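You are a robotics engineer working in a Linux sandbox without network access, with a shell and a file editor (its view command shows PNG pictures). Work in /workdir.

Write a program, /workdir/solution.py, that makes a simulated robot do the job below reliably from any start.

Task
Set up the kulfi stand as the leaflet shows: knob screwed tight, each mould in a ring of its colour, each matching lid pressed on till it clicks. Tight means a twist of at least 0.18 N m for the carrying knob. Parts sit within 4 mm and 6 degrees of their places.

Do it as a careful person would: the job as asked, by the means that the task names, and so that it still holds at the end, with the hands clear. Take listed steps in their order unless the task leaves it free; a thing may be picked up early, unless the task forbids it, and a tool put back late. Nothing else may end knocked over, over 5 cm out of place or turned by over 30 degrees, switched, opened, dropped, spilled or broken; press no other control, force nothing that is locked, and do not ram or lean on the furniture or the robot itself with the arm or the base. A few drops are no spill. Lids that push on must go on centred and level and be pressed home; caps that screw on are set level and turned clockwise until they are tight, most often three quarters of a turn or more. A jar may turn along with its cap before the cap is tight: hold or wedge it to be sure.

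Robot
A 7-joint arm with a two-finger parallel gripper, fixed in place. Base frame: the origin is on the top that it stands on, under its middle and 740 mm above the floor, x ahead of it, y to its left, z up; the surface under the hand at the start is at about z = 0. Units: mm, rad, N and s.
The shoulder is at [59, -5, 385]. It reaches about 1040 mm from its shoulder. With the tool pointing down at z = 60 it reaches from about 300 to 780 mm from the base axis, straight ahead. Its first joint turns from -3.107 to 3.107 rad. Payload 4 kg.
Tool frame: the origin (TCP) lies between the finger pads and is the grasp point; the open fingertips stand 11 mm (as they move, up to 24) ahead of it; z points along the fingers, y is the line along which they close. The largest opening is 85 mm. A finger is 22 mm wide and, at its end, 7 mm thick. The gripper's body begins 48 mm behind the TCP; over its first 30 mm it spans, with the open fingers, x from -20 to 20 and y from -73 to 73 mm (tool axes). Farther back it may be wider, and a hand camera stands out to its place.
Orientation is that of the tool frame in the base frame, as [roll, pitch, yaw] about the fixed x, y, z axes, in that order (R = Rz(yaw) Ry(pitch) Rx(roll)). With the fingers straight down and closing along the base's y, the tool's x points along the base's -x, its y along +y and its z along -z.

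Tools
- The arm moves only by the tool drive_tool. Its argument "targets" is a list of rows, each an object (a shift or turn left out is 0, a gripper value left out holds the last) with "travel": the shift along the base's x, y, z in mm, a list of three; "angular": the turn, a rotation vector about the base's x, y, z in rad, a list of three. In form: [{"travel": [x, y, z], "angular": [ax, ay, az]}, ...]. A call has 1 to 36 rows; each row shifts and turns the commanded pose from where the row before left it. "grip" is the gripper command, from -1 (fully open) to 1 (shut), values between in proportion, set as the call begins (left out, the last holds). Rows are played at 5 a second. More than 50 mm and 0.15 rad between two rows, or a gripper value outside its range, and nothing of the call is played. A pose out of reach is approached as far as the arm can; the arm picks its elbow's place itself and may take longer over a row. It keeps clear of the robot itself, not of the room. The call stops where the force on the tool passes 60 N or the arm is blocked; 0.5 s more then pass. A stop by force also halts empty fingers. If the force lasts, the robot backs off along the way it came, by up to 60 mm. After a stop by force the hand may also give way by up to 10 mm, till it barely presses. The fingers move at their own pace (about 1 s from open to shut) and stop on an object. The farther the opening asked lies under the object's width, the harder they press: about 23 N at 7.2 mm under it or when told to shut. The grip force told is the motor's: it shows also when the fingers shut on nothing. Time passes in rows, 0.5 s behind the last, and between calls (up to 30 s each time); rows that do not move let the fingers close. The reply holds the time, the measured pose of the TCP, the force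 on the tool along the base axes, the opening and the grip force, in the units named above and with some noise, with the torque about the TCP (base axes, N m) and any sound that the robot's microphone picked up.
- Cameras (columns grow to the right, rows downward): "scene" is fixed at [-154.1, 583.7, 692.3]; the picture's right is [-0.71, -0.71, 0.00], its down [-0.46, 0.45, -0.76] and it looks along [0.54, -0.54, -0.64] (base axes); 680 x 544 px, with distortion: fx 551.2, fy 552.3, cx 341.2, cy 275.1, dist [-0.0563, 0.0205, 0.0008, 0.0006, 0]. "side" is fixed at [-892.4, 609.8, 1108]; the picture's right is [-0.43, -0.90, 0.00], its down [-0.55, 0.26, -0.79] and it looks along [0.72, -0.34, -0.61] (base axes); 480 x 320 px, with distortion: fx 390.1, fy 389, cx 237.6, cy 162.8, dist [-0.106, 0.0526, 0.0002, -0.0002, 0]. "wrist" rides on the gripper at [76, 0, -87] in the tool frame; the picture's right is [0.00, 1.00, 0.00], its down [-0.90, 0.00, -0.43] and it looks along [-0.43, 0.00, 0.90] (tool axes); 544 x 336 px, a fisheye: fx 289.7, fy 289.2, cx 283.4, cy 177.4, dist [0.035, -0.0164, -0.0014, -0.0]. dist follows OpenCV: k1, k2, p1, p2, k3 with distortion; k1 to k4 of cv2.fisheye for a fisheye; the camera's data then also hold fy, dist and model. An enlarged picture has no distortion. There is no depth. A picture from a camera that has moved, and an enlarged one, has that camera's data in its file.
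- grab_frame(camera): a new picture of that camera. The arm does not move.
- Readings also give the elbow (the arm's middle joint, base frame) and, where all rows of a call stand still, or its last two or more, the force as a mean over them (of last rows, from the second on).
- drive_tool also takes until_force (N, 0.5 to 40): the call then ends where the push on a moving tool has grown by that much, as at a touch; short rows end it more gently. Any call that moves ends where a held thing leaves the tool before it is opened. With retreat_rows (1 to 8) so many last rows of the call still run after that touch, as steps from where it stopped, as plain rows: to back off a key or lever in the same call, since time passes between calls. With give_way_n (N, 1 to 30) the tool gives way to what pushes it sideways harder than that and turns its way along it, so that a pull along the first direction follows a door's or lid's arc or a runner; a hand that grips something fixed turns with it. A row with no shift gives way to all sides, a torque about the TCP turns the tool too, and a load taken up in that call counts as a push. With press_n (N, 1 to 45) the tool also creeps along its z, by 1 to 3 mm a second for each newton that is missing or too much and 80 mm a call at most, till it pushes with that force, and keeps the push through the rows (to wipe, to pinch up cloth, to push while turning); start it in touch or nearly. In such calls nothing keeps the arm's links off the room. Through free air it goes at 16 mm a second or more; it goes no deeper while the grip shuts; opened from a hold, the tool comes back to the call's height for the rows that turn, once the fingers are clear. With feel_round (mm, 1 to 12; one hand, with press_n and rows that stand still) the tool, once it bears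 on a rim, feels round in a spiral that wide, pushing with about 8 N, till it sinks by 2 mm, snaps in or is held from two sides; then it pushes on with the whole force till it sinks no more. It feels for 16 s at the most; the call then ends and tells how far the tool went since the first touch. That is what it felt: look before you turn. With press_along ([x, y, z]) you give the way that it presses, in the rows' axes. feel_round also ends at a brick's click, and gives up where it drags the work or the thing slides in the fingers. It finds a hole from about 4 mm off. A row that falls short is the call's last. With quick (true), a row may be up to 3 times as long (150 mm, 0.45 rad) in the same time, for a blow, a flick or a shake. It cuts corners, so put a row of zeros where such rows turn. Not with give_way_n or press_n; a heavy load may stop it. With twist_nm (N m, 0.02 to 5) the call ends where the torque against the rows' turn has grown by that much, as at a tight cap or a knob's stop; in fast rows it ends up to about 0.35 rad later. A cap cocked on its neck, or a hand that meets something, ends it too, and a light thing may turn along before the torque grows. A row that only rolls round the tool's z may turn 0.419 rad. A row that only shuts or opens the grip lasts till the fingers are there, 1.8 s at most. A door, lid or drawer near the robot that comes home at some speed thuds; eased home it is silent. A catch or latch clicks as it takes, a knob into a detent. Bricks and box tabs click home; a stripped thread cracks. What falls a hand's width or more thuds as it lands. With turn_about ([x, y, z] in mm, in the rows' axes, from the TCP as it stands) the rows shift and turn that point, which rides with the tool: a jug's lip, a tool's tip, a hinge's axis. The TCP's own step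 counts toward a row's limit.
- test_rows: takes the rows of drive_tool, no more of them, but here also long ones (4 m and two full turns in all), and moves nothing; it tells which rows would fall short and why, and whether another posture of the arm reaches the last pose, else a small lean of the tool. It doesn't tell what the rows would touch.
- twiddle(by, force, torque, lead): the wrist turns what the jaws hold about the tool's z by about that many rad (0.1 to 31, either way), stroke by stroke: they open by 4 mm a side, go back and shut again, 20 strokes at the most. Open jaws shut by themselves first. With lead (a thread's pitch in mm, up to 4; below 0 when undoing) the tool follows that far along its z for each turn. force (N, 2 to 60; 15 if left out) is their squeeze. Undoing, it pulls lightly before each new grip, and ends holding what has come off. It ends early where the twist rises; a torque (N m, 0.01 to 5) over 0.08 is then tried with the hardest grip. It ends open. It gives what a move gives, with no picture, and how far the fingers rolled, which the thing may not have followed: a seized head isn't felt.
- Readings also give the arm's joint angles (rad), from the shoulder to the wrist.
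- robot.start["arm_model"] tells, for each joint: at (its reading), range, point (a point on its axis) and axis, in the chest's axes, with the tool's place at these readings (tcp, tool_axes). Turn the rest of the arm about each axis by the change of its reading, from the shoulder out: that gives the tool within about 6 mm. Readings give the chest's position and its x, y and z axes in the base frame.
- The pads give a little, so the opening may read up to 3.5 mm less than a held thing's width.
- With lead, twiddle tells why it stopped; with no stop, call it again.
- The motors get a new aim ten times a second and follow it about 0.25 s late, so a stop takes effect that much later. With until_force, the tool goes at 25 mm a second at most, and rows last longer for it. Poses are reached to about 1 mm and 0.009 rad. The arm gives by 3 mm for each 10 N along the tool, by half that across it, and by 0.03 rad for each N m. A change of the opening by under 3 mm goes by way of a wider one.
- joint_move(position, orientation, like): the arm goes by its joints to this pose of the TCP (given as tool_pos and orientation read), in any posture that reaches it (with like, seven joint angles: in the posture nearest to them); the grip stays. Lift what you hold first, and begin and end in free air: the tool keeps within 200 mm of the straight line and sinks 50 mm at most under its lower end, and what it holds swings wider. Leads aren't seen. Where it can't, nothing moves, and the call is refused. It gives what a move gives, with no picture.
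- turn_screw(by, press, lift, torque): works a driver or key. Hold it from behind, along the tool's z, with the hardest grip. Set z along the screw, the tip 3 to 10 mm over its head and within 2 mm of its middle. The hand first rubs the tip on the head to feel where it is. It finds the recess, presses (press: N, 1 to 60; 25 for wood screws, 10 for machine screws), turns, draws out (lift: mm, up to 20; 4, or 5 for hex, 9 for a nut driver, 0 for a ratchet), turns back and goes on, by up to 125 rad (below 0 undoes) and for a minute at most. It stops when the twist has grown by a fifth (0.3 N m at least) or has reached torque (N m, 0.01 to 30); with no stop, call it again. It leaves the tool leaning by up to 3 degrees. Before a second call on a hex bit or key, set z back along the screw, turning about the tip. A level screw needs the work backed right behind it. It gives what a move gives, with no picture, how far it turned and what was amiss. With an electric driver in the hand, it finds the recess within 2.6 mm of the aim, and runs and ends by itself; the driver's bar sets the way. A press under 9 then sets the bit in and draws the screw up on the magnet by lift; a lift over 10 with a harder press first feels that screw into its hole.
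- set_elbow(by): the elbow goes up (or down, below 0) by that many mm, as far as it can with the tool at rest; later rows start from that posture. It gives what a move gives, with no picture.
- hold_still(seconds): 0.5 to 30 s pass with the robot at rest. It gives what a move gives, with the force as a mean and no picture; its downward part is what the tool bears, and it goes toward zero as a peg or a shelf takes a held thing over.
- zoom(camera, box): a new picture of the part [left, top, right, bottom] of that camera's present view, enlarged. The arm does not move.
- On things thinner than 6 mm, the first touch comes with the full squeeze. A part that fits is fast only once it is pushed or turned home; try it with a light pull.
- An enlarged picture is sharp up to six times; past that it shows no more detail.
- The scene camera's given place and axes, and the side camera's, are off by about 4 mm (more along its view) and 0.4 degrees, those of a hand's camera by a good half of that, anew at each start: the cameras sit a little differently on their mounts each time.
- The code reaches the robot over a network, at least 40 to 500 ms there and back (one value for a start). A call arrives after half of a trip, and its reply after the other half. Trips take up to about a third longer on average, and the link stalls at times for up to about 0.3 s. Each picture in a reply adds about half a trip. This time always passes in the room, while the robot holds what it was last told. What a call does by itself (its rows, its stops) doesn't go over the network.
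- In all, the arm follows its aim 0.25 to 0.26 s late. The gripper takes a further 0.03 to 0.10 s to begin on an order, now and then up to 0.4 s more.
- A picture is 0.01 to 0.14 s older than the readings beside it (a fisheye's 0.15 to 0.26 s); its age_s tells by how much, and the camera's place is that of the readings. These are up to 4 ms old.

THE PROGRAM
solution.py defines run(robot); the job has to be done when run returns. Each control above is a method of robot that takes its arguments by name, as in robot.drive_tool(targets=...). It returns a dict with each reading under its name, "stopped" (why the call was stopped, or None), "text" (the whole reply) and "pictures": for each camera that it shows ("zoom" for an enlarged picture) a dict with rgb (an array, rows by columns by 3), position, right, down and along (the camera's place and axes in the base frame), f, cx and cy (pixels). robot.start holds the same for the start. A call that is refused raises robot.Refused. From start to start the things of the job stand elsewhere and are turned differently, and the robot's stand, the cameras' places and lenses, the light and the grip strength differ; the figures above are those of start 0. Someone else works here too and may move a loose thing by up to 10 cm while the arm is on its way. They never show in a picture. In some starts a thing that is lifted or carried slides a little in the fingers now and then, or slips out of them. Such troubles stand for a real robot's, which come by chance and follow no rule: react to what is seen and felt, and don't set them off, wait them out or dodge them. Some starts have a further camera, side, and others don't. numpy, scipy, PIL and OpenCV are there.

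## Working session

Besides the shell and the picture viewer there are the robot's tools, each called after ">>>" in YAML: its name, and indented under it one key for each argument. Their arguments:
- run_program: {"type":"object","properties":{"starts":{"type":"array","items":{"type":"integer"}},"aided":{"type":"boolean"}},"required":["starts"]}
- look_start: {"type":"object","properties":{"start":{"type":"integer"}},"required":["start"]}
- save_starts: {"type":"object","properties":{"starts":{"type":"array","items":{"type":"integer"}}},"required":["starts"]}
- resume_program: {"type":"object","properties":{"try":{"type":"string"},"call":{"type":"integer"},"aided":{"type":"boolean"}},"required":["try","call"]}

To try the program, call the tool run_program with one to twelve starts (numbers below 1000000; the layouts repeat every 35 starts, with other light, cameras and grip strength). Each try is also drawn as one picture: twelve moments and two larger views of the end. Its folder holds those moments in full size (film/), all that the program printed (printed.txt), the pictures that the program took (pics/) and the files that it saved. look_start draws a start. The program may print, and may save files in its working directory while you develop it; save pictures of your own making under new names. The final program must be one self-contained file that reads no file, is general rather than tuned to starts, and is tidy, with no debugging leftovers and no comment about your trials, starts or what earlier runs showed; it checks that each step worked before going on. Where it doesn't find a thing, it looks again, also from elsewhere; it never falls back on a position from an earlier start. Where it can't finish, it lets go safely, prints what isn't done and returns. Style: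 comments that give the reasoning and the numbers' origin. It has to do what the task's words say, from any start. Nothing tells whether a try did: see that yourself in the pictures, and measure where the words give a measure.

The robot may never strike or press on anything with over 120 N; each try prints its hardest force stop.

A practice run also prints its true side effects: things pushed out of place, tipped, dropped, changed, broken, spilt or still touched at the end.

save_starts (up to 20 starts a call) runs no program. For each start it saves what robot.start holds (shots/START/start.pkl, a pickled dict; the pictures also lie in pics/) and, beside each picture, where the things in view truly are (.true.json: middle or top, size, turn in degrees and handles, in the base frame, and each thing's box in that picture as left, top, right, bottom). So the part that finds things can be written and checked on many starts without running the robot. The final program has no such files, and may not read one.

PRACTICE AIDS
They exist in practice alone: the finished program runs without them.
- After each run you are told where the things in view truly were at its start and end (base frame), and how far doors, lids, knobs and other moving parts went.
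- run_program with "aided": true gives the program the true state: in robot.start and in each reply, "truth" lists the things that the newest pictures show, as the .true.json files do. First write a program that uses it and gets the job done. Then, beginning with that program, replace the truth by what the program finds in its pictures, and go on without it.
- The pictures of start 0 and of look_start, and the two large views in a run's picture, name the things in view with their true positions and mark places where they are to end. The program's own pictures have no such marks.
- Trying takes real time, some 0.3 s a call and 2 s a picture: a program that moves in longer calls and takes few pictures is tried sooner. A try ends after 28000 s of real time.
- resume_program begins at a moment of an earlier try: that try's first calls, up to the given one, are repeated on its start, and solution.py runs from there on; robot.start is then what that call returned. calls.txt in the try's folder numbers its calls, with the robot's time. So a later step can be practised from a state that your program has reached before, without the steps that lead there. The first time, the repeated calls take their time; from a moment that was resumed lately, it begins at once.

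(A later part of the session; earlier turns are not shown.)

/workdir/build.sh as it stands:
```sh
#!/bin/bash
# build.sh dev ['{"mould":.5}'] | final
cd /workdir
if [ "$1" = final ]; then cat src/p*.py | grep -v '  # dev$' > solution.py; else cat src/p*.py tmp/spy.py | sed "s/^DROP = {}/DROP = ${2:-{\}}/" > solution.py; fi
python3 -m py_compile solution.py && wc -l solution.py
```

```bash
cd /workdir && cat src/p50_bench.py
```

```text
# ---------------------------------------------------------------- the bench, and ways through it

# The hand behind its fingers, in the tool frame, as measured in the scene camera's pictures:
# palm, body and wrist, the plug at the back, the camera, and the housing above the camera.
BODY = np.concatenate([block((-20, 20), (-38, 38), (-85, -48)),
                       *(circle(z, 40 if z > -200 else 48)[::6, 0] for z in range(-85, -341, -30)),
                       block((-56, -35), (-18, 18), (-115, -75)), block((62, 99), (-18, 18), (-114, -77)),
                       block((35, 79), (-46, 46), (-170, -120))])
COMPASS = level(np.radians(np.arange(0, 360, 15)))
HEADINGS = np.radians(np.arange(-150, 151, 7.5))    # tried from the bearing of the arm
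TILTS = sorted(0.12 * np.arange(-6, 10), key=abs)    # beyond these, camera or plug meet the table
BANKS = (0, -0.3, 0.3, -0.45, 0.45)


def hand_points(opening, held=None):
    """Points on the surface of the hand and of what it holds, in the tool frame."""
    corners = finger(opening)
    loops = np.concatenate([corners, (corners + np.roll(corners, 1, 1)) / 2], 1)
    points = np.linspace(loops[:-1], loops[1:], 3, endpoint=False).reshape(-1, 3)
    load = [held.world(held.edges(CAMERA)[0][::3])] if held else []
    return np.concatenate([points, points * [1, -1, 1], BODY, *load])


def in_hand(thing, tcp, axes):
    """A thing in the frame of the tool that shuts on it, which squares and centres it between the fingers."""
    thing = replace(thing, at=(thing.at - tcp) @ axes.T, axes=thing.axes @ axes.T)
    gripped = thing.world(UP * thing.kind.grip_z)
    return thing.moved(-gripped * [0, 1, 0], np.cross(thing.axes[2], thing.axes[2] * [1, 0, 1]), gripped)


def upright_tilt(axis):
    """The hand's tilt at which a thing with this axis, in the tool frame, is upright."""
    return np.arctan2(axis[..., 0], -axis[..., 2])


def slant_cost(tilt, bank):
    """A strong tilt may flip the wrist over, and lets a part swing in the fingers. Banked fingers
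    tip the part as they shut, so they are the last resort."""
    return 10 * abs(tilt) + 25 * tilt ** 2 + 30 * (abs(bank) + (bank != 0))


def grips(thing, tilt=0.0, bank=0.0):
    """Poses that hold a thing with this tilt and close square to its axis. If it leans, the hand
    leans the same way, so that less tilt is needed to bring it upright."""
    kind, ahead = thing.kind, bearing(thing.at - SHOULDER)
    along = wrap(bearing(thing.axes[2]) - ahead + np.array([0, np.pi]))
    poses = poses_at(thing.at, ahead + np.r_[HEADINGS, along], tilt)
    axis = tool_axes(poses) @ thing.axes[2]
    square, needed = np.abs(axis[:, 1]) < 0.1, np.abs(upright_tilt(axis))
    poses = poses[square & (needed < needed[square].min() + 0.3)]
    poses[:, 5] = bank
    tip = thing.world(UP * kind.grip_z) + kind.depth * tool_axes(poses)[:, 2]
    # The fingertips' lower corners stay 2.5 mm over the table, or over the rack's spokes.
    corner = 11 * abs(np.sin(tilt)) + (kind.width / 2 + 16) * abs(np.sin(bank))
    tip[:, 2] = np.maximum(tip[:, 2], (thing.at[2] + 9 if kind is RACK else 2.5) + corner)
    poses[:, :3] = tip - fingertip(kind.width) * tool_axes(poses)[:, 2]
    return poses


def placings(held, goal, headings=None, lean=0):
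    """Poses that bring the held thing to the goal's place, upright or else leaning toward the hand's
    camera; the rack fits at every sixth of a turn."""
    tilt, ahead = upright_tilt(held.axes[2]) - lean, bearing(goal.at - SHOULDER)
    headings = ahead + HEADINGS if headings is None else np.array(headings)
    if held.kind is RACK:
        turned = bearing(held.axes[0] @ tool_axes(poses_at(goal.at, 0, tilt)))
        headings = np.unique((headings + wrap(goal.turn - turned - headings, SIXTH)).round(5))
    poses = poses_at(goal.at, headings, tilt)
    poses[:, :3] -= held.at @ tool_axes(poses)
    return poses


def pokes(point, tilts):
    """Poses that put the lowest edge of the shut fingertips at a point."""
    poses = poses_at(point, bearing(point - SHOULDER) + HEADINGS[::2, None], tilts).reshape(-1, 6)
    x, _, z = tool_axes(poses).transpose(1, 0, 2)
    poses[:, :3] += 11 * np.sign(poses[:, 4:5]) * x - fingertip(0) * z
    return poses


def carried(held, tcp, axes):
    """A held thing in the base frame."""
    return replace(held, at=tcp + held.at @ axes, axes=held.axes @ axes)


class Bench:
    """What is known of the table: the room, the stand with the parts fitted to it, the loose parts."""

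    def __init__(self, leaflet, stand):
        self.leaflet, self.walls = leaflet, []
        self.built, self.loose = [stand], []
        self.failed = []    # poses from which a step went wrong
        self.random = np.random.default_rng(0)

    @property
    def stand(self):
        return self.built[0]

    def things(self, without=None):
        return [thing for thing in self.built + self.loose if thing is not without]

    def room_distance(self, points):
        """From the leaflet and the walls, less the 5 mm by which their places may be off."""
        walls = (np.maximum(far - points @ normal, points[..., 2] - top) for normal, far, top in self.walls)
        return np.min([self.leaflet.distance(points), *walls], 0) - 5

    def clearance(self, poses, points, without=None):
        """For each pose, the least gap round these tool points and the forearm."""
        world = poses[:, None, :3] + points @ tool_axes(poses)
        gaps = np.minimum(self.room_distance(world), robot_distance(world) - 5)
        gaps = np.minimum(gaps, np.where(world[..., 2] < 1.5, 0, np.inf))
        for thing in self.things(without):
            near = (np.abs(world - thing.middle) < max(thing.kind.radius, thing.kind.height / 2) + 30).all(-1)
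            gaps[near] = np.minimum(gaps[near], thing.distance(world[near]))
        forearm = np.linspace(*posture(poses)[:2], 6, axis=1)
        return np.minimum(gaps.min(1), self.room_distance(forearm).min(1) - 50)

    def best(self, poses, opening, heading, without=None):
        """The best of these poses to come down to from above, with its merit (-inf if none will do):
        room round the hand counts most, then room in the joints, then little tilt and little turning."""
        slack = np.minimum(posture(poses)[2], posture(raised(poses, 100))[2])
        poses, slack = poses[slack > 0], slack[slack > 0]
        if not len(poses):
            return -np.inf, None
        gap = np.min([self.clearance(raised(poses, z), hand_points(opening), without) for z in (0, 25, 70)], 0)
        merit = np.where(gap > 1, 8 * np.log(np.clip(gap, 1, 16)), -np.inf) + 15 * np.minimum(slack, 0.35) \
            - slant_cost(poses[:, 4], poses[:, 5]) - 0.7 * np.abs(poses[:, 3] - heading)
        for pose in self.failed:
            merit -= 12 * np.exp(-norm((poses - pose) / [60, 60, 60, 0.5, 0.2, 0.2]) ** 2)
        return merit.max(), poses[merit.argmax()]

    def is_clear(self, path, points, tight, room):
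        """Whether the legs are in reach and keep this much room; near the two ends, `tight` will do."""
        poses = np.concatenate([np.linspace(a, b, int(norm((b - a) * SWEEP) / 18) + 2)
                                for a, b in zip(path, path[1:])])
        slack = posture(poses)[2]
        if slack.min() < min(0, slack[0] - 0.02):
            return False
        aside = norm(np.delete((poses[:, None] - poses[[0, -1]]) * SWEEP, 2, -1))
        return (self.clearance(poses, points) >= np.minimum((tight + aside / 6).min(1), room)).all()

    def route(self, start, goal, points):
        """The shortest clear way: straight, or up, across and down, perhaps round by a point drawn at random."""
        over = np.array([self.clearance(raised(np.array([start, goal]), z), points) for z in range(0, 121, 8)])
        tight = np.maximum(over.min(0) - 1.5, np.minimum(over[0] - 1.5, 1))    # never tighter than at the ends
        paths = [[start, goal]]
        for k in range(360):
            height = max(start[2], goal[2]) + min(k // 3 * 12, self.random.uniform(0, 220))
            ends = [raised(pose, height - pose[2]) for pose in (start, goal)]
            via = ends[0] + (ends[1] - ends[0]) * np.repeat(self.random.uniform([0.2, 0], [0.8, 1]), 3)
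            via[:2] += self.random.normal(0, 80, 2)
            paths.append([start, ends[0], *([via] if k % 3 else []), ends[1], goal])
        paths.sort(key=lambda path: norm(np.diff(path, axis=0) * [1, 1, 1, 200, 200, 200]).sum() + 30 * len(path))
        for room, path in product((14, 5), paths):    # rows cut their corners by some mm
            if self.is_clear(path, points, tight, room):
                return [pose for before, pose in zip(path, path[1:]) if norm(pose - before) > 1e-6]
        raise Trouble("there is no clear way")

    def way_out(self, start, points):
        """From under the robot's base plate: a short level step after which there is room to rise."""
        def room(aside):
            poses = np.r_[np.linspace(start, aside, 7)[1:], np.linspace(aside, raised(aside, 100), 11)]
            return min(self.clearance(poses, points).min(), 10) - norm(aside - start) / 50
        return max((shifted(start, far * way) for far in range(20, 181, 20) for way in COMPASS), key=room)

    def push(self, part, heading):
        """The two poses between which the shut fingertips push a part 45 mm to where it has most room."""
        body, options = part.world(part.edges(1e4 * UP)[0]), [(-np.inf, None)]
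        for way in COMPASS:
            swept = body + np.linspace(0, 45, 6)[:, None, None] * way
            room = np.min([self.room_distance(swept), robot_distance(swept),
                           *(thing.distance(swept) for thing in self.things(part))], (0, 2))
            # They come down behind it and meet it after about 10 mm; they stay low, so as not to tip it.
            behind = part.middle - np.arange(120)[:, None] * way
            tip = behind[np.argmax(part.distance(behind) > 19)]
            tip[2] = part.lowest + min(0.6 * (part.middle[2] - part.lowest), 9)
            poses = pokes(tip, (0, -0.5, 0.5))
            free = [self.clearance(shifted(poses, far * way), hand_points(0), part) > 1 for far in (18, 36, 55)]
            merit, pose = self.best(poses[np.all(free, 0) & (posture(shifted(poses, 55 * way))[2] > 0)], 0, heading)
            if pose is not None and room.min() > min(room[0], 4) - 3:
                options.append((merit + min(room[-1], 30), [pose, shifted(pose, 55 * way)]))
        return best_of(options)[1]
```

```bash
cd /workdir && head -c 29000 src/p60_job.py
```

```text
# ---------------------------------------------------------------- the job

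APPROACH = 18    # how much wider than a part the fingers open to take it
HOVER = 125      # the TCP's height for a look at a part: the fingertips clear the moulds
PITCH = 1.25     # the knob sinks 7.5 mm in its six turns
TIGHT = 0.24     # N m: the 0.18 asked for, with room for the reading's noise
HOME = 2         # how high a mould may feel to stand: on its seat's rim it would be 4 mm, less the arm's give
TURNS = (0, -0.04, 0.04)    # a fit can catch the wrong one of a seat's edges, this far round the stand
TABLE = ((-200, -800), (1050, 800))    # the part of the table that the arm can reach
# Distances and bearings of spots that cover it, each for 300 mm round.
SEARCH_SPOTS = ((330, 0), (330, -1.1), (330, 1.1), (680, -0.3), (680, 0.3), (680, -0.9), (680, 0.9))


def lookout(ahead, spin, tilt=0.0):
    """A pose on an arc that is always free: nearer than the hand starts, higher than the leaflet,
    and ending short of the robot's mast."""
    ahead = np.clip(ahead, -1.7, 1.7)
    return poses_at(SHOULDER * [1, 1, 0] + 390 * level(ahead) + 330 * UP, ahead + spin, tilt)


class Job:
    def __init__(self, robot):
        self.robot, self.arm = robot, Arm(robot)
        self.bench, self.room, self.mount = None, None, np.zeros(6)
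        scene = robot.start["pictures"]["scene"]    # the fixed camera is aimed at the middle of the work
        self.aim = bearing(scene["position"] - scene["along"] * scene["position"][2] / scene["along"][2] - SHOULDER)
        self.seen = []          # the things, at each place on the table where they have been seen
        self.ring_colours = []
        self.held = None        # the part in the hand, in the tool frame,
        self.tries = 0          # how often it was taken to the stand,
        self.regripped = False  # and whether it has had to be set down
        self.lost = []          # parts that may not be where they were last seen,
        self.searches = 0       # how often the first of them was looked for,
        self.refuted = []       # and where it only seemed to be
        self.tight = False
        self.inspections = 3    # how often at most the moulds are still to be inspected
        self.upset = False      # whether the last step went wrong
        self.stand_lost = False

    # ---- moving

    def move(self, goal):
        arm, start = self.arm, self.arm.pose
        if self.bench:
            arm.follow(self.bench.route(start, goal, hand_points(arm.state["opening"], self.held)))
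        else:
            # Nothing is known of the table yet, so it goes up and along the free arc.
            ends = np.array([start, goal])
            ahead = bearing(ends[:, :3] - SHOULDER)
            arc = np.linspace(*np.stack([ahead, ends[:, 3] - ahead], 1), 2 + int(np.ptp(ahead) / 0.5))
            self.rise(300)
            arm.follow([*(lookout(*stop) for stop in arc[1:-1]), goal])
        arm.raise_elbow()

    def unwind(self):
        """Takes the plain posture. With the upper arm upright and the hand in line with the forearm,
        the joints can turn over without swinging the hand far. The robot does this only with an
        empty hand. Returns whether the hand has moved."""
        arm, ahead = self.arm, float(np.clip(bearing(self.arm.tcp - SHOULDER), -0.9, 0.9))
        if self.held or not arm.twisted:
            return False
        self.move(shifted(lookout(ahead, 0, 0.45), 15 * level(ahead) - 30 * UP))
        with suppress(self.robot.Refused):    # the twisted posture serves too, only less well
            arm.state = self.robot.joint_move(position=arm.state["tool_pos"], orientation=arm.state["orientation"],
                                              like=[ahead, 0.2, 0, 2.25, 0, 0.25, 0])
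        return True

    def travel(self, goal):
        self.move(goal)
        if self.unwind():
            self.move(goal)

    def rise(self, z):
        """Straight up until the TCP is at least this high."""
        pose = self.arm.pose
        if pose[2] < z - 1:
            self.arm.follow([raised(pose, z - pose[2])])

    def side(self):
        """On which side of the arm the camera is: 1 or -1."""
        return np.copysign(1, self.arm.pose[3] - bearing(self.arm.tcp - SHOULDER))

    def go_round(self, spot, z):
        """Takes the camera to three sides of a spot in turn, or as near as reach and room allow."""
        ahead, side = bearing(spot - SHOULDER), self.side()
        for spin, higher in ((1.9 * side, 20), (0, -20), (-1.9 * side, 0)):
            over = poses_at(np.linspace([*spot[:2], z + higher], [*spot[:2], 330], 5), ahead + spin)
            poses = np.linspace(over, lookout(ahead, spin), 25).reshape(-1, 6)
            poses = poses[np.argsort(norm(poses - over[0]))]
            gaps = self.bench.clearance(poses, hand_points(self.arm.state["opening"], self.held))
            self.travel(next(iter(poses[(posture(poses)[2] > 0.15) & (gaps > 16)]), poses[-1]))
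            yield

    # ---- looking

    def picture(self, things=(), margin=22):
        """A picture of the hand's camera; enlarged to just hold these things, if any are given."""
        arm = self.arm
        if things:
            position, axes = arm.tcp + CAMERA @ arm.axes, CAMERA_AXES @ arm.axes
            lens = View(dict(self.robot.start["pictures"]["wrist"], position=position,
                             right=axes[0], down=axes[1], along=axes[2]))
            pixels = lens.project(np.concatenate([t.world(t.edges(position)[0]) for t in things]))
            low = np.clip(pixels.min(0) - margin, 0, lens.size - 60)
            box = np.r_[low, np.clip(pixels.max(0) + margin, low + 60, lens.size)].astype(int).tolist()
            picture = self.robot.zoom(camera="wrist", box=box)["pictures"]["zoom"]
        else:
            picture = self.robot.grab_frame(camera="wrist")["pictures"]["wrist"]
        view = View(picture, self.mount, (arm.tcp, arm.axes, arm.state["opening"]))
        if self.bench:
            view.blank(self.bench.leaflet.corners())    # its drawings look like parts
        return view

    def sweep(self):
        """Pictures along the free arc, there and back with the camera on either side of the hand,
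        where its wide angle spans the table."""
        side, views = self.side(), []
        there = side * np.linspace(0.8, -0.8, 5)
        for offsets, spin in ((there, side), ((there[1:] + there[:-1])[::-1] / 2, -side)):
            for offset in offsets:
                self.travel(lookout(self.aim + offset, spin * np.pi / 2))
                views.append(self.picture())
        return views

    def survey(self):
        """Finds the leaflet, the stand, the parts and the walls."""
        self.bench = None
        self.unwind()
        views = self.sweep()
        self.room = Plan(views, (-400, -1000), (1200, 1000), 4)
        leaflet = find_leaflet(self.room)
        for view in views:
            view.remount(self.mount)
            view.blank(leaflet.corners())
        stands = self.room.candidates(STAND)
        if not stands:
            raise Trouble("the stand was not found")
        bench = self.bench = Bench(leaflet, stands[0][1])
        self.locate_stand(views, lost=True)
        log('leaflet', leaflet.at, np.degrees(leaflet.turn), 'stand', self.bench.stand.at)  # dev
        views = views + self.calibrate()
        for view in views:
            view.remount(self.mount)
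        found = find_parts(Plan(views, *TABLE, 2), PARTS, bench.built)
        for kind in PARTS:
            for colour in kind.colours:
                count = kind.count // len(kind.colours)
                parts = sorted((t for t in found if t.kind is kind and t.colour == colour), key=found.get)[-count:]
                bench.loose += parts
                self.lost += [Thing(kind, bench.stand.at, colour=colour) for _ in range(count - len(parts))]
        self.note(*bench.things())
        log('found', len(found), len(self.bench.loose), [(int(np.degrees(bearing(n))), int(d), min(h, 9999)) for n, d, h in self.bench.walls]); report(self)  # dev

    def note(self, *things):
        """Where a thing has been seen there is table, so the walls are beyond it."""
        self.seen += map(replace, things)
        self.bench.walls = find_walls(self.room, self.bench.leaflet, self.seen)

    def calibrate(self):
        """The camera sits a few mm off on its mount. Seen from three sides the stand must come out
        at one spot, which gives the error. Returns wide pictures from those three poses."""
        for _ in range(3):
            wide, close, spots = [], [], []
            for _ in self.go_round(self.bench.stand.at, 170):
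                wide.append(self.picture())
                self.locate_stand(wide[-1:])
                close.append(self.picture([self.bench.stand]))
                spots.append(self.bench.stand.at)
            stand = replace(self.bench.stand, at=np.mean(spots, 0))

            def attempt(turn):
                def build(v):
                    return [stand.moved([v[0], v[1], 0], (turn + v[2]) * UP)]
                values, share = fit(close, build, [8, 8, 0.1, *MOUNT_ERROR], (20, 10, 6, 3, 1.5, 1, 0.7), remount=True)
                log('   calibrate?', values[:6], values[6:] * 1000, share)  # dev
                return share, values[3:], build(values)

            share, mount, built = best_of(map(attempt, TURNS))
            log('calibrate', np.r_[0, 0, 0, mount[:3]], mount[3:] * 1000, share, truth(self, built[0]))  # dev
            if share > 0.75:    # less, and it was moved between the pictures
                self.mount, self.bench.built = mount, built
                return wide
        raise Trouble("the camera could not be calibrated")

    def load(self):
        """What the hand holds, in the base frame, as a list."""
        return [carried(self.held, self.arm.tcp, self.arm.axes)] if self.held else []

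    def fit_stand(self, views, shift=np.zeros(3), turns=TURNS, reaches=(6, 3, 1.5, 1), play=0):
        """Fits the stand with all that is on it, from each of these turns; with `play`, it is turned
        by about that against the rest. Returns the share of edges matched and the things."""
        built = self.bench.built

        def attempt(turn):
            def build(v):
                return [t.moved(shift + [v[0], v[1], 0], (turn + v[2] + play * (1 + v[3]) * (t.kind is STAND)) * UP,
                                built[0].at) for t in built]
            values, share = fit(views, build, [8, 8, 0.1, 1.5], reaches, self.bench.loose + self.load())
            return share, build(values)
        return best_of(map(attempt, turns))

    def locate_stand(self, views, lost=False):
        """Finds the stand where it was, or else wherever someone has put it."""
        share, built = self.fit_stand(views)
        if lost or share < 0.45:
            at = self.bench.stand.at
            spots = [at] + [t.at for _, t in Plan(views, at[:2] - 240, at[:2] + 240, 2).candidates(STAND)[:2]]
            views = sorted(views, key=lambda view: norm(view.eye - at))[:3]
            spots = [self.fit_stand(views, spot - at, [0], (6, 3))[1][0].at for spot in spots]
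            share, built = best_of(self.fit_stand(views, spot - at, np.arange(-15, 15) * SIXTH / 30, (2, 1))
                                   for spot in spots)
        log('   stand', built[0].at, '%.1f %.2f' % (np.degrees(built[0].turn), share), 'truth', truth(self, built[0]))  # dev
        self.stand_lost = share < 0.38
        if self.stand_lost:
            raise Trouble("the stand is not to be seen")
        self.bench.built = built

    def check_stand(self, views):
        """Brings the stand up to date, if any of these pictures shows it from near by."""
        stand = self.bench.stand
        views = [view for view in views if view.sees(stand.world(STAND.face[0][:, 0])).mean() > 0.7
                 and norm((view.hand[0] - stand.at)[:2]) < 220]
        if views:
            self.locate_stand(views)

    def notice(self, part):
        """Looks round under the hand and brings the standing parts there up to date.
        Returns whether this part is among them."""
        view, bench = self.picture(), self.bench
        middle = self.arm.tcp[:2]
        self.check_stand([view])
        standing = [thing for thing in bench.loose if thing.standing]
        found = find_parts(Plan([view], middle - 200, middle + 200, 1.5), {thing.kind for thing in standing},
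                           [thing for thing in bench.things() if thing not in standing])
        pairs = [(norm(new.at - old.at), new, old) for new in found for old in standing
                 if new.kind is old.kind and new.colour == old.colour]
        seen = []
        for distance, new, old in sorted(pairs, key=lambda pair: pair[0]):
            # Someone may have moved it by 100 mm, but to believe that takes a clear sight of it.
            clear = found[new] > 0.55 and view.sees(new.world(new.edges(view.eye)[0])).mean() > 0.8
            if distance < (130 if clear else 6) and new not in seen and old not in seen:
                log('   seen', new, new.at, 'shift %.1f' % distance, 'err', truth(self, new))  # dev
                old.at, old.axes = new.at, new.axes
                seen += [new, old]
                if distance > 20:
                    self.note(old)
        if part not in seen:
            # Glare or the hand's shadow can take a part's colour; where it was, its edges will do.
            new, share = fit_standing([view], part, (4, 2.5, 1.5, 1.2), bench.things(part))
            log('   by edges', new.at - part.at, share)  # dev
            if share < 0.5 or norm(new.at - part.at) > 8:
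                return False
            part.at, part.axes = new.at, new.axes
        return True

    def lose(self, part):
        (self.bench.loose if part in self.bench.loose else self.bench.built).remove(part)
        self.lost.append(part)

    def search(self, part):
        """Looks for a lost part round where it was, each further time at another spot of the table,
        and tries the best guesses from close by."""
        spots = [SHOULDER * [1, 1, 0] + far * level(self.aim + offset) for far, offset in SEARCH_SPOTS]
        spots = [part.at, *sorted(spots, key=lambda spot: norm(spot - part.at))]
        spot = spots[self.searches % len(spots)]
        if spot is spots[0]:
            self.refuted = []
        self.searches += 1
        self.rise(HOVER)
        self.arm.grip(OPEN)
        views = [self.picture() for _ in self.go_round(spot, 240)]
        self.check_stand(views)
        others = self.bench.things()
        dump('search', part, spot, others, self.places(part))  # dev
        guesses = [goal for goal in self.places(part) if fit_free(views, goal, (3, 1.5), others)[1] > 0.6]
        guesses += find_strayed(Plan(views, spot[:2] - 330, spot[:2] + 330, 2), part, others)
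        log('search', part, spot)  # dev
        for _ in range(3):
            guesses = [g for g in guesses if all(norm((g.middle - wrong)[:2]) > 20 for wrong in self.refuted)]
            if not guesses:
                break
            middle = guesses[0].middle
            near = [guess for guess in guesses if norm((guess.middle - middle)[:2]) < 20][:12]
            views = [self.picture(near[:1], margin=50) for _ in self.go_round(middle, 160 + middle[2] / 2)]
            found, share = best_guess(views, near + lies(near[0]), others)
            log('   close', middle, found and (found.middle, found.axes[2], '%.2f' % share, truth(self, found, True)))  # dev
            if share > 0.62:    # a false guess among the stand's many edges gets up to 0.55
                self.lost.remove(part)
                self.searches = 0
                return self.regain(found, views)
            self.refuted.append(middle)
        raise Trouble(f"the {part} is not near {spot[:2].round()}")

    def regain(self, part, views):
        """Takes up a part that has been found again, in its place or loose."""
        kind = part.kind
        for goal in self.places(part):
            # A lid that has slid over its mould's rim stands up to 7 mm proud until it clicks.
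            if norm((part.at - goal.at) / [3, 3, 7 if kind is LID else 3]) < 1 and part.axes[2, 2] > 0.997 \
                    and (kind is not RACK or abs(wrap(part.turn - goal.turn, SIXTH)) < 0.07):
                return self.accept(goal, views, clicked=False)
        if abs(part.lowest) < 4:
            part = part.moved(-part.lowest * UP)    # it rests on the table
        if part.standing:
            part = Thing(kind, part.middle * [1, 1, 0], rot(part.turn * UP).T, part.colour)
            part = fit_standing(views, part, (2, 1), self.bench.things())[0]
        self.bench.loose.append(part)
        self.note(part)

    def measure_held(self, view):
        """Finds how the part sits in the fingers. A poor fit is believed only after a new grip."""
        arm, (thing,) = self.arm, self.load()
        found, share = fit_held(view, thing)
        log('   held', found, 'moved', (found.at - thing.at) @ arm.axes.T, 'axis', found.axes[2] @ arm.axes.T - self.held.axes[2], '%.2f' % share, 'err', truth(self, found))  # dev
        # A lid has so few edges that those of the stand behind it can make up 0.7 of them.
        if share < (0.45 if self.regripped else 0.8 if thing.kind is LID else 0.58):
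            raise Trouble(f"the {thing} is not to be made out in the hand")
        self.held = replace(found, at=(found.at - arm.tcp) @ arm.axes.T, axes=found.axes @ arm.axes.T)

    def measure_fitted(self, views, part, rise):
        """Fits a part on the stand, free to lean and to stand proud by about `rise`. None if it is not there."""
        def build(v):
            return [part.moved(v[:3], [v[3], v[4], 0])]
        play = 0.04 if part.kind is MOULD else 0.015    # a mould can rock in its ring
        others = [thing for thing in self.bench.things(part) if thing.kind is not RACK]
        values, share = fit(views, build, [0.8, 0.8, rise, play, play], (3, 2, 1.5, 1, 0.7), others + self.load())
        log('   fitted', part, values[:3], values[3:], '%.2f' % share, 'err', truth(self, build(values)[0]))  # dev
        # A bare mould's rim can pass for 0.55 of a lid's edges.
        return build(values)[0] if share > (0.62 if part.kind is LID else 0.4) and norm(values[:3] / [4, 4, 6]) < 1 else None

    # ---- picking up

    def places(self, part):
        """Where the part may go on the stand."""
        stand, kind, built = self.bench.stand, part.kind, self.bench.built
        if kind is MOULD:
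            # Seat and ring each leave it about 2 mm, and the rack may be turned a little against the stand.
            spots = np.mean([t.world(RINGS) for t in built if t.kind in (STAND, RACK)], 0)
            spots = [spot for spot, colour in zip(spots, self.ring_colours) if colour == part.colour]
        elif kind is LID:
            spots = [t.world(UP * MOULD.height) for t in built if t.kind is MOULD and t.colour == part.colour]
        else:
            spots = [stand.at]
        return [Thing(kind, raised(spot, kind.seat - spot[2]), stand.axes, part.colour) for spot in spots
                if not any(t.kind is kind and norm((t.at - spot)[:2]) < 20 for t in built)]

    def best_place(self, held, heading):
        """The merit, the pose and the goal of the best way to put a held part on the stand."""
        options = [(-np.inf, None, None)]
        for goal in self.places(held):
            poses = placings(held, goal)
            # The knob is turned about its own axis, which must be about the tool's.
            if abs(poses[0, 4]) < (0.15 if held.kind is KNOB else 0.75):
                options.append((*self.bench.best(poses, held.kind.width + held.kind.release, heading), goal))
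        return best_of(options)

    def best_grip(self, part):
        """The merit and the pose of the best grip on a loose part. One that does not also serve for
        putting it on the stand comes second, for the part has to be set down and gripped anew;
        one from which it cannot even be stood upright comes last."""
        best, banks = (-np.inf, None), [0] if part.kind in (RACK, LID) else BANKS    # those two are too flat
        for slant in sorted(product(TILTS, banks), key=lambda slant: slant_cost(*slant)):
            if best[0] > 22 - slant_cost(*slant):
                break
            merit, pose = self.bench.best(grips(part, *slant), part.kind.width + APPROACH, self.arm.pose[3], part)
            if merit > best[0] and part.distance(pose[:3] + BODY @ tool_axes(pose)).min() > 3:
                held = in_hand(part, pose[:3], tool_axes(pose))
                needed = upright_tilt(held.axes[2])
                merit += np.clip(self.best_place(held, pose[3])[0] - 18, -22, 0) - 70 * max(abs(needed - 0.1) - 0.75, 0)
                best = best_of([best, (merit, pose)])
        return best

    def pick(self, part):
        """Looks at the part from just above, where it must still be, and then takes it.
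        One that does not stand has only just been searched out."""
        arm, bench, kind = self.arm, self.bench, part.kind
        arm.grip(kind.width + APPROACH)
        for _ in range(4):
            merit, pose = self.best_grip(part)
            log('pick', part, part.at, 'merit %.1f' % merit, pose)  # dev
            if merit == -np.inf:
                return self.nudge(part)
            bench.failed.append(pose)    # until it has worked
            self.travel(raised(pose, max(HOVER - pose[2], 55)))
            before = part.at
            if part.standing and not self.notice(part):
                self.lose(part)
                raise Trouble(f"the {part} is not where it was")
            pose[:3] += part.at - before
            if norm(part.at - before) < 10 and bench.best(pose[None], arm.asked, 0, part)[0] > -np.inf:
                break
            bench.failed.pop()
        else:
            raise Trouble(f"the {part} does not stay put")
        if not part.standing:
            self.lose(part)    # should the grip fail, it may have rolled
        above = raised(pose, max(2 * part.middle[2] - part.lowest + 8 + fingertip(arm.asked) - pose[2], 15))
        arm.follow([above], until_force=6)
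        arm.settle(above, within=1.2)
        if arm.shift(pose[:3] - arm.tcp, until_force=6):
            raise Trouble(f"the fingers touched something beside the {part}")
        self.shut_on(part)
        (bench.loose if part.standing else self.lost).remove(part)
        bench.failed.pop()
        self.tries = 0
        on_stand = norm((part.middle - bench.stand.at)[:2]) < STAND.radius + 25
        self.rise(arm.tcp[2] + max(100 * on_stand - part.lowest, 18))
        if robot_distance(np.r_[part.middle[:2], PLATE[0][2]]) < kind.radius + 10:
            arm.follow([bench.way_out(arm.pose, hand_points(kind.width, self.held))])

    def nudge(self, part):
        """Pushes a part that there is no room to grip into the open; then it has to be found again."""
        arm, poses = self.arm, self.bench.push(part, self.arm.pose[3])
        log('nudge', part, part.middle, poses)  # dev
        try:
            if not poses:
                raise Trouble(f"there is no room to grip the {part}")
            self.bench.failed.append(poses[0])
            arm.grip(0)
            self.travel(raised(poses[0], 40))
            arm.follow(poses, until_force=6)
        finally:
            self.lose(part)

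    def shut_on(self, part):
        self.arm.grip(0)
        if abs(self.arm.state["opening"] + 1 - part.kind.width) > 4:    # the pads give by up to 3.5 mm
            raise Trouble(f"the {part} is not between the fingers")
        self.held = in_hand(part, self.arm.tcp, self.arm.axes)

    def slipped(self):
        return self.held and self.arm.state["opening"] < self.held.kind.width / 2

    def check_hold(self):
        if self.slipped():
            raise Trouble(f"the {self.held} slipped out of the fingers")

    def let_go(self, wider=None):
        (part,), self.held = self.load(), None
        self.arm.grip(part.kind.width + (wider or part.kind.release))
        return part

    def open_spots(self, radius):
        """Spots between the stand and where the parts were: the most open first, at a handy reach."""
        bench = self.bench
        spots = np.linspace(bench.stand.at, [thing.at * [1, 1, 0] for thing in self.seen], 12)[3:].reshape(-1, 3)
        spots = np.concatenate([spots, (spots + np.roll(spots, 1, 0)) / 2])
        room = np.min([bench.room_distance(spots + 20 * UP) - 30, robot_distance(spots + 60 * UP) - 30,
                       *(t.distance(spots + 5 * UP) for t in bench.things())], 0) - radius
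        comfort = np.minimum(room, 70) - 0.3 * np.maximum(np.abs(norm((spots - SHOULDER)[:, :2]) - 480) - 90, 0)
        order = np.argsort(0.03 * norm(spots - self.arm.tcp) - comfort)
        return spots[order[room[order] > 12][:40:4]]

    def set_down(self):
        """Sets the held part down on the table, to be gripped anew, as nearly upright as the hand can
        turn it. Of the ways to do so it takes that with the best next grip."""
        arm, bench, held, kind = self.arm, self.bench, self.held, self.held.kind
        # Let go at under 1.1 rad, a lid falls upright; up to 1.6 it stays on its edge.
        leans = {RACK: [0], LID: [0, 0.5, 0.8, 1, 1.2, 1.4, np.pi]}.get(kind, [0, kind.lying, np.pi])
        options = []
        # It is aimed a little high, in case the hand comes down on the table first.
        for lean, high in product(np.copysign(leans, upright_tilt(held.axes[2])), (6, 14)):
            low = held.leaning(lean, 0, np.zeros(3))
            for spot in self.open_spots(max(kind.radius, kind.height * (lean != 0))):
                poses = placings(held, Thing(kind, raised(spot, low.at[2] - low.lowest + high)), lean=lean)
                for group in np.array_split(poses, 5 if lean else 1):
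                    merit, pose = bench.best(group, kind.width + APPROACH, arm.pose[3])
                    if merit > -np.inf:
                        options.append((merit, pose, carried(held, raised(pose[:3], -high), tool_axes(pose))))
            if options:
                break
        else:
            raise Trouble(f"there is no room to set the {held} down")
        options = sorted(options, key=lambda option: -option[0])[:14 if lean else 4]
        merit, pose, part = max(options, key=lambda option: option[0] + max(self.best_grip(option[2])[0], -199))
        log('set down', held, lean, high, part.at, merit, pose)  # dev
        bench.failed.append(pose)
        self.travel(raised(pose, 20))
        body_height = (arm.tcp + BODY @ arm.axes)[:, 2].min()
        arm.shift(-min(45, body_height - 3) * UP, until_force=3)
        self.check_hold()
        bench.failed.pop()
        self.lost.append(self.let_go(APPROACH))    # it may tip or roll
        self.regripped = True
        self.rise(HOVER + 20)

    # ---- putting in

    def sight(self):
        """Brings the held part over its place and measures both. Returns the pose that seats it, and the goal."""
        arm, bench, kind = self.arm, self.bench, self.held.kind
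        for _ in range(4):
            merit, pose, goal = self.best_place(self.held, arm.pose[3])
            log('place', goal, goal and goal.at, 'merit %.1f' % merit, pose)  # dev
            if merit == -np.inf:
                return None, None
            bench.failed.append(pose)
            # Clear of the post and the moulds; a lid is held aside, over the knob, to show the rim.
            over = 146 * UP - 25 * level(pose[3]) if kind is LID else 104 * UP
            self.travel(shifted(pose, over - kind.seat * UP))
            self.check_hold()
            view = self.picture(self.load() + bench.built)
            self.measure_held(view)
            share, built = self.fit_stand([view])
            log('   stand', built[0].at, '%.1f %.2f' % (np.degrees(built[0].turn), share), 'truth', truth(self, built[0]))  # dev
            if share < 0.45:
                self.locate_stand([self.picture()])
            else:
                bench.built = built
            for k, mould in enumerate(bench.built):
                if kind is LID and mould.kind is MOULD and norm((mould.at - goal.at)[:2]) < 10:
                    bench.built[k] = self.measure_fitted([view], mould, 0.1) or mould
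            now = min(self.places(self.held), key=lambda place: norm(place.at - goal.at))
            poses = placings(self.held, now, [pose[3]])
            near = norm((poses[0] - pose) * [1, 1, 0, 50, 100, 0]) < 15
            if near and bench.best(poses, kind.width + kind.release, 0)[0] > -np.inf:
                return poses[0], now
            bench.failed.pop()
        raise Trouble("the stand does not stay put")

    def insert(self, pose, kind):
        """Lowers the held part into its place by touch. Returns whether it clicked."
```

```bash
cd /workdir && tail -c +29001 src/p60_job.py; cat tmp/spy.py
```

```text
""
        arm = self.arm
        above = raised(pose, kind.entry + 3 - kind.seat)
        arm.follow([raised(pose, arm.tcp[2] - pose[2]), above], until_force=6)
        arm.settle(above, self.held.at)
        arm.sounds = ""

        def proud():
            return arm.tcp[2] - pose[2]

        def lower():
            touch = arm.shift(-(proud() + 6) * UP, until_force=4)
            self.check_hold()
            return touch

        touched = lower()
        if kind is MOULD:
            # Slid along the seat's rim, its foot would stick; so it is lifted and tried a little aside.
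            for aside in 2 * level(SIXTH * np.array([0, 3, 1, 4, 2, 5])):
                if proud() > HOME:
                    log('   peck at %.1f' % proud())  # dev
                    arm.shift(5 * UP)
                    arm.settle(shifted(pose, proud() * UP + aside), self.held.at, within=0.8)
                    touched = lower()
        elif proud() > 3 and "snap" not in arm.sounds:    # it bears on a rim
            log('   feel at %.1f' % proud())  # dev
            arm.drive(np.zeros((3, 6)), press_n=10, feel_round=4, press_along=[0, 0, -1])
        if kind is LID and touched and proud() < 5 and "snap" not in arm.sounds:
            arm.shift(-8 * UP, until_force=15)    # at about 17 N it would slide in the fingers
        self.check_hold()
        log('   inserted %.1f' % (self.load()[0].at[2] - kind.seat), arm.sounds)  # dev
        clicked = kind is LID and "snap" in arm.sounds
        if not clicked and not (touched and -3 < proud() < (HOME if kind is MOULD else 3)):
            self.inspections = max(self.inspections, kind is LID)    # it may have upset the mould
            raise Trouble(f"the {self.held} did not go home")
        return clicked

    def put_in(self):
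        """Puts the held part on the stand. False if that cannot be done with this grip."""
        arm, bench, kind = self.arm, self.bench, self.held.kind
        pose, goal = self.sight()
        if goal is None:
            return False
        clicked = self.insert(pose, kind)
        bench.failed.pop()
        self.regripped = False
        if kind is KNOB:
            bench.built.append(goal)
            self.screw_down(free=4.5)
        else:
            self.let_go()
            self.accept(goal, [], clicked)
        return True

    def look_at_stand(self):
        """A close picture of the stand from above, where the hand has just let go."""
        bench = self.bench
        self.rise(max(thing.at[2] + thing.kind.height for thing in bench.built[:1] + bench.built[-1:]) + 75)
        views = [self.picture(bench.built)]
        self.locate_stand(views)
        return views

    def accept(self, part, views, clicked):
        """Takes a part to be in its place, if the pictures agree; with none given, it takes one."""
        bench = self.bench
        bench.built.append(part)
        try:
            views = views or self.look_at_stand()
            found = self.measure_fitted(views, bench.built[-1], 2.5)
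            log('   done', part, 'clicked', clicked, 'truth', truth(self, found or part, True))  # dev
            if not found and not clicked:
                raise Trouble(f"the {part} is not to be seen in its place")
            if part.kind is LID and not clicked:
                self.press(bench.built[-1])
        except Trouble:
            self.lose(bench.built[-1])
            raise

    def press(self, lid):
        """Presses a lid that has not clicked with the shut fingers."""
        arm = self.arm
        arm.grip(0)
        merit, pose = self.bench.best(pokes(lid.world(UP * (LID.height + 12)), TILTS[:9]), 0, arm.pose[3])
        if merit == -np.inf:
            raise Trouble(f"there is no room to press the {lid}")
        self.travel(pose)
        arm.settle(pose, within=1)
        arm.sounds = ""
        arm.shift(-24 * UP, until_force=25)
        log('   pressed', arm.tcp[2] - pose[2] + 12, arm.sounds)  # dev
        if "snap" not in arm.sounds and abs(arm.tcp[2] - pose[2] + 12) > 1.5:
            raise Trouble(f"the {lid} does not click")
        self.rise(pose[2] + 50)

    def screw_down(self, free):
        """Turns the knob on its thread clockwise, stroke by stroke, until it is tight.
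        After the turns that are sure to be `free` it goes slowly, so that the stop comes in time."""
        arm, bench, turned = self.arm, self.bench, 0.0
        knob = bench.built[-1]
        ahead = bearing(knob.at - SHOULDER)
        while not self.tight:
            if turned > 9 * 2 * np.pi:    # the thread takes about six turns
                self.lose(bench.built[-1])
                raise Trouble("the knob does not get tight")
            if not self.held:
                pose = poses_at(grips(knob)[0, :3], ahead + 1.8)
                if norm(pose[:3] - arm.tcp) > 10:
                    arm.grip(KNOB.width + APPROACH)
                    self.travel(raised(pose, 50))
                    arm.follow([pose], until_force=6)
                else:
                    arm.follow([poses_at(pose[:3], arm.pose[3])])
                    arm.roll(pose[3] - arm.pose[3])
                    arm.raise_elbow()
                arm.settle(pose, within=1)
                self.shut_on(knob)
            try:
                pace, start = 0.3 if turned < free * 2 * np.pi else 0.1, arm.pose
                rows = [[0, 0, -PITCH * pace / (2 * np.pi), 0, 0, -pace]] * min(int((start[3] - ahead + 1.8) / pace), 36)
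                axis = self.load()[0].world(UP * KNOB.grip_z) - arm.tcp
                if rows and arm.drive(rows, twist_nm=0.12, turn_about=axis.tolist()):
                    self.check_hold()
                    self.tight = self.tighten()
                turned += max(start[3] - arm.pose[3], 0.5)
                log('   turned %.2f' % (turned / 2 / np.pi), truth(self, knob, True))  # dev
            finally:
                part = self.let_go()
            knob = replace(knob, at=np.r_[part.world(UP * KNOB.grip_z)[:2], part.at[2]])
        bench.built[-1] = replace(bench.built[-1], at=raised(bench.stand.at, RACK.seat + RACK.height))

    def inspect_frame(self):
        """The rack has some degrees of play on the post until the knob is tight. The moulds' seats
        can glare from one side, so their turn against the rack is measured from three."""
        bench = self.bench
        views = self.look_at_stand()
        views += [self.picture(bench.built) for _ in self.go_round(bench.stand.at, 200)]
        self.locate_stand(views, lost=True)    # the twist on the knob may have turned it
        fits = [self.fit_stand(views, turns=[0], reaches=(1.5, 1, 0.7), play=play)
                for play in np.linspace(-0.05, 0.05, 6)]
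        log('   play', *('%.1f %.1f %.3f |' % (np.degrees(b[0].turn), np.degrees(b[2].turn), s) for s, b in fits), truth(self, bench.stand, True), truth(self, bench.built[2], True))  # dev
        bench.built = best_of(fits)[1]
        if not self.measure_fitted(views, bench.built[-1], 2.5):
            self.tight = False
            raise Trouble("the knob does not sit on the rack")
        self.ring_colours = ring_colours(views, bench.built[-2], bench.things(bench.built[-2]))

    def inspect_moulds(self):
        """One picture does not show whether a mould's foot is on its seat's rim; three do.
        Such a mould is to be put in anew."""
        bench = self.bench
        views = [self.picture(bench.built) for _ in self.go_round(bench.stand.at, 215)]
        self.locate_stand(views)
        self.inspections -= 1
        lids = [thing for thing in bench.built if thing.kind is LID]
        for mould in [t for t in bench.built if t.kind is MOULD and all(norm((t.at - lid.at)[:2]) > 20 for lid in lids)]:
            found = self.measure_fitted(views, mould, 2.5)
            if not found:
                self.lose(mould)
            elif found.at[2] > MOULD.seat + HOME or norm(found.axes[2, :2]) > 0.06:    # seated, it leans 0.03
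                print(f"the {mould} stands askew; putting it in anew")
                bench.built.remove(mould)
                bench.loose.append(found)
        if MOULD not in self.to_do():
            self.inspections = 0

    def tighten(self):
        """Turns on in small steps until the wrist feels the torque asked for."""
        arm, felt = self.arm, []
        for step in range(14):
            felt.append(arm.state["wrist_torque"][2])
            if step and min(felt[-2:]) > TIGHT:
                log('   tight', felt)  # dev
                return True
            # A light press helps the table to hold the loose stand.
            arm.drive([[0, 0, -0.4 * (arm.state["force"][2] < 5), 0, 0, -0.04]])
        log('   not tight', felt)  # dev
        return False

    # ---- the whole

    def recover(self):
        """After trouble: frees the hand, lifts it by touch and, if need be, finds the stand again."""
        arm = self.arm
        if not self.held and arm.asked == 0:
            arm.grip(arm.state["opening"] + 8)
        arm.shift(np.clip(180 - arm.tcp[2], 1, 100) * UP, until_force=10)
        if self.slipped():
            print(f"the {self.held} was dropped")
            self.lost += self.load()
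            self.held = None
        self.unwind()
        if self.seen and self.stand_lost:
            self.locate_stand([self.picture() for _ in self.go_round(self.bench.stand.at, 230)])
        self.upset = False

    def to_do(self):
        """The kinds of part not yet on the stand, one entry for each part, in the leaflet's order."""
        built = [thing.kind for thing in self.bench.built] if self.bench else []
        return [kind for kind in PARTS for _ in range(kind.count - built.count(kind))]

    def step(self):
        if self.upset:
            self.recover()
        elif not self.seen:
            self.survey()
        elif self.held:
            self.tries += 1
            if self.tries > 3 or not self.put_in():
                self.tries = 0
                self.set_down()
        elif self.lost:
            self.search(self.lost[0])
        elif KNOB not in self.to_do() and not self.tight:
            self.screw_down(free=0)
        elif self.tight and not self.ring_colours:
            self.inspect_frame()
        elif self.to_do()[0] is LID and self.inspections:
            self.inspect_moulds()
        else:
            # A part that has fallen comes first, else the nearest that can be gripped well.
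            parts = sorted((thing for thing in self.bench.loose if thing.kind is self.to_do()[0]),
                           key=lambda thing: (thing.standing, norm(thing.at - self.bench.stand.at)))
            merits = {}
            for part in parts:
                merits[part] = self.best_grip(part)[0] + 200 * (not part.standing)
                if merits[part] > 8:
                    break
            self.pick(max(merits, key=merits.get))

    def leave(self):
        """Puts down what is still held and takes the hand away."""
        if self.held and not self.slipped():
            try:
                self.set_down()
            except Trouble:
                self.arm.shift(-self.arm.tcp[2] * UP, until_force=3)
                self.let_go()
        self.rise(280)


def run(robot):
    robot = Spy(robot)  # dev
    job = Job(robot)
    robot.job = job  # dev
    left, idle = len(job.to_do()), 0
    # Even a part that has to be searched out and turned over twice takes only a dozen steps.
    while job.to_do() and idle < 80:
        try:
            job.step()
        except (Trouble, robot.Refused) as trouble:
            print(f"{trouble}; looking again")
            log('TROUBLE', trouble)  # dev
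            job.upset = True
        left, idle = min(left, len(job.to_do())), 0 if len(job.to_do()) < left else idle + 1
    try:
        job.leave()
    except (Trouble, robot.Refused) as trouble:
        print(f"the hand could not be taken away: {trouble}")
    undone = [kind.name for kind in job.to_do()] + ["tightening the knob"] * (not job.tight)
    print("not done: " + ", ".join(undone) if undone else "the stand is set up")

# ======== dev only
import pickle as _pickle
np.set_printoptions(precision=2, suppress=True, linewidth=200)
DROP = {}
_LOG = open('log.txt', 'w')
def log(*a): print(*a, file=_LOG, flush=True)
_SKIP = ('stopped','text','time','tool_pos','orientation','force','wrist_torque','opening','finger_force','joint angles','elbow',"joints allow a turn about the tool's z of",'chest position','chest axes','truth','pictures','arm_model','mean force')
class Spy:
    def __init__(s, robot):
        s.robot, s.start, s.Refused, s.n = robot, robot.start, robot.Refused, 0; Spy.last = s
        s.out = open('calls.pkl', 'wb'); s.truth = robot.start.get('truth'); s.keep('start', {}, robot.start)
    def keep(s, name, kw, r):
        q = dict(r); q['pictures'] = {c: {k: v for k, v in p.items() if k != 'rgb'} for c, p in (r.get('pictures') or {}).items()}
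        _pickle.dump((name, kw, q), s.out); s.out.flush()
    busy, armed, dropped = False, None, 0
    rng = np.random.default_rng()
    def inject(s, kw):
        job = s.job
        if s.busy: return
        if not job.held: s.armed = None; return
        if 'until_force' in kw or 'twist_nm' in kw or len(kw['targets']) < 7 or 'press_n' in kw: return
        if s.armed is None: s.armed = s.rng.random() < DROP.get(job.held.kind.name, 0) and s.dropped < 5
        if not s.armed: return
        s.busy, s.armed = True, False; s.dropped += 1
        k = int(s.rng.integers(1, len(kw['targets']) - 1))
        r = s.drive_tool(targets=kw['targets'][:k])
        y = Rotation.from_euler('xyz', r['orientation']).as_matrix()[:, 1]
        if r['tool_pos'][2] - job.held.kind.height > 40:
            tilt = s.rng.uniform(-0.3, 0.5 if job.held.kind is not LID else 1.2) * (job.held.kind is not RACK)
            s.drive_tool(targets=[{'angular': (y * tilt / 9).tolist()}] * 9)
        s.drive_tool(targets=[{}], grip=1 - 2 * (r['opening'] + 14) / 85)
        s.drive_tool(targets=[{}] * 5)
        r = dict(s.drive_tool(targets=[{}], grip=1.0)); r['stopped'] = 'INJECTED DROP of ' + str(job.held) + ' at ' + str(r['tool_pos'])
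        s.busy = False
        return r
    def __getattr__(s, name):
        def call(**kw):
            if name == 'drive_tool' and DROP and (r := s.inject(kw)): return r
            r = getattr(s.robot, name)(**kw); s.n += 1; s.keep(name, kw, r)
            if r.get('truth'): s.truth = r['truth']
            o = {k: v for k, v in kw.items() if k != 'targets'}
            if 'targets' in kw: o['n'] = len(kw['targets']); o['d'] = np.round(np.sum([t.get('travel',[0,0,0]) for t in kw['targets']], 0), 1).tolist()
            if 'tool_pos' in r and name not in ('zoom', 'grab_frame'):
                log(f'#{s.n}', name, o, 't', r['time'], r['tool_pos'], 'F', r['force'], 'Mz', r['wrist_torque'][2], 'w', r['opening'], 'q', np.round(r['joint angles'], 1), r['stopped'] or '', {k: v for k, v in r.items() if k not in _SKIP and k not in str(r['stopped'])} or '')
            else: log(f'#{s.n}', name, o, r['text'][:200] if name == 'test_rows' else '')
            return r
        return call

_NAME={'kulfi stand':'stand','spacer tube':'spacer','ring rack':'rack','carrying knob':'knob','kulfi mould':'mould','mould lid':'lid'}
def truth(job, thing, full=False):
    T=[t for t in (job.robot.truth or []) if _NAME.get(t['name'])==thing.kind.name]
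    if not T: return None
    t=min(T,key=lambda t:norm(t['centre']-thing.middle)); e=np.round(thing.middle-t['centre'],1).tolist()
    if thing.kind.name in('stand','rack'): e.append(round(float(np.degrees(wrap(thing.turn-np.radians(t['yaw']),SIXTH))),1))
    return (e,{k:v for k,v in t.items() if k not in('name','size','box')}) if full else e
def dump(name, *a):
    def enc(x):
        if isinstance(x, Thing): return ('T', x.kind.name, x.at, x.axes, x.colour)
        return [enc(y) for y in x] if isinstance(x, list) else x
    with open('dump.pkl', 'ab') as f: _pickle.dump((name, Spy.last.n, [enc(x) for x in a]), f)
def report(job):
    job.robot.truth=job.robot.start.get('truth'); log('   errors',[(str(t),truth(job,t) and truth(job,t)[:2]) for t in job.bench.things()])

_run = run
def run(robot):
    import traceback
    try: _run(robot)
    except Exception as e:
        log(traceback.format_exc()); tb = traceback.extract_tb(e.__traceback__)
        print('CRASH', repr(e)[:200], [(f.name, f.lineno) for f in tb[-4:]])

_print, _said = print, {}
def print(*a, **k):
    if k: return _print(*a, **k)
    key = str(a[0])[:22]; _said[key] = _said.get(key, 0) + 1
    if _said[key] <= 2 and sum(min(v, 2) for v in _said.values()) < 16 or key.startswith(('not done', 'the stand is set', 'CRASH')): _print(*(str(x).replace('; looking again', '') for x in a), '#%d' % Spy.last.n)
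```

```bash
cd /workdir && cp -r src tmp/src_v5 && ./build.sh dev
```

```text
1948 solution.py
```

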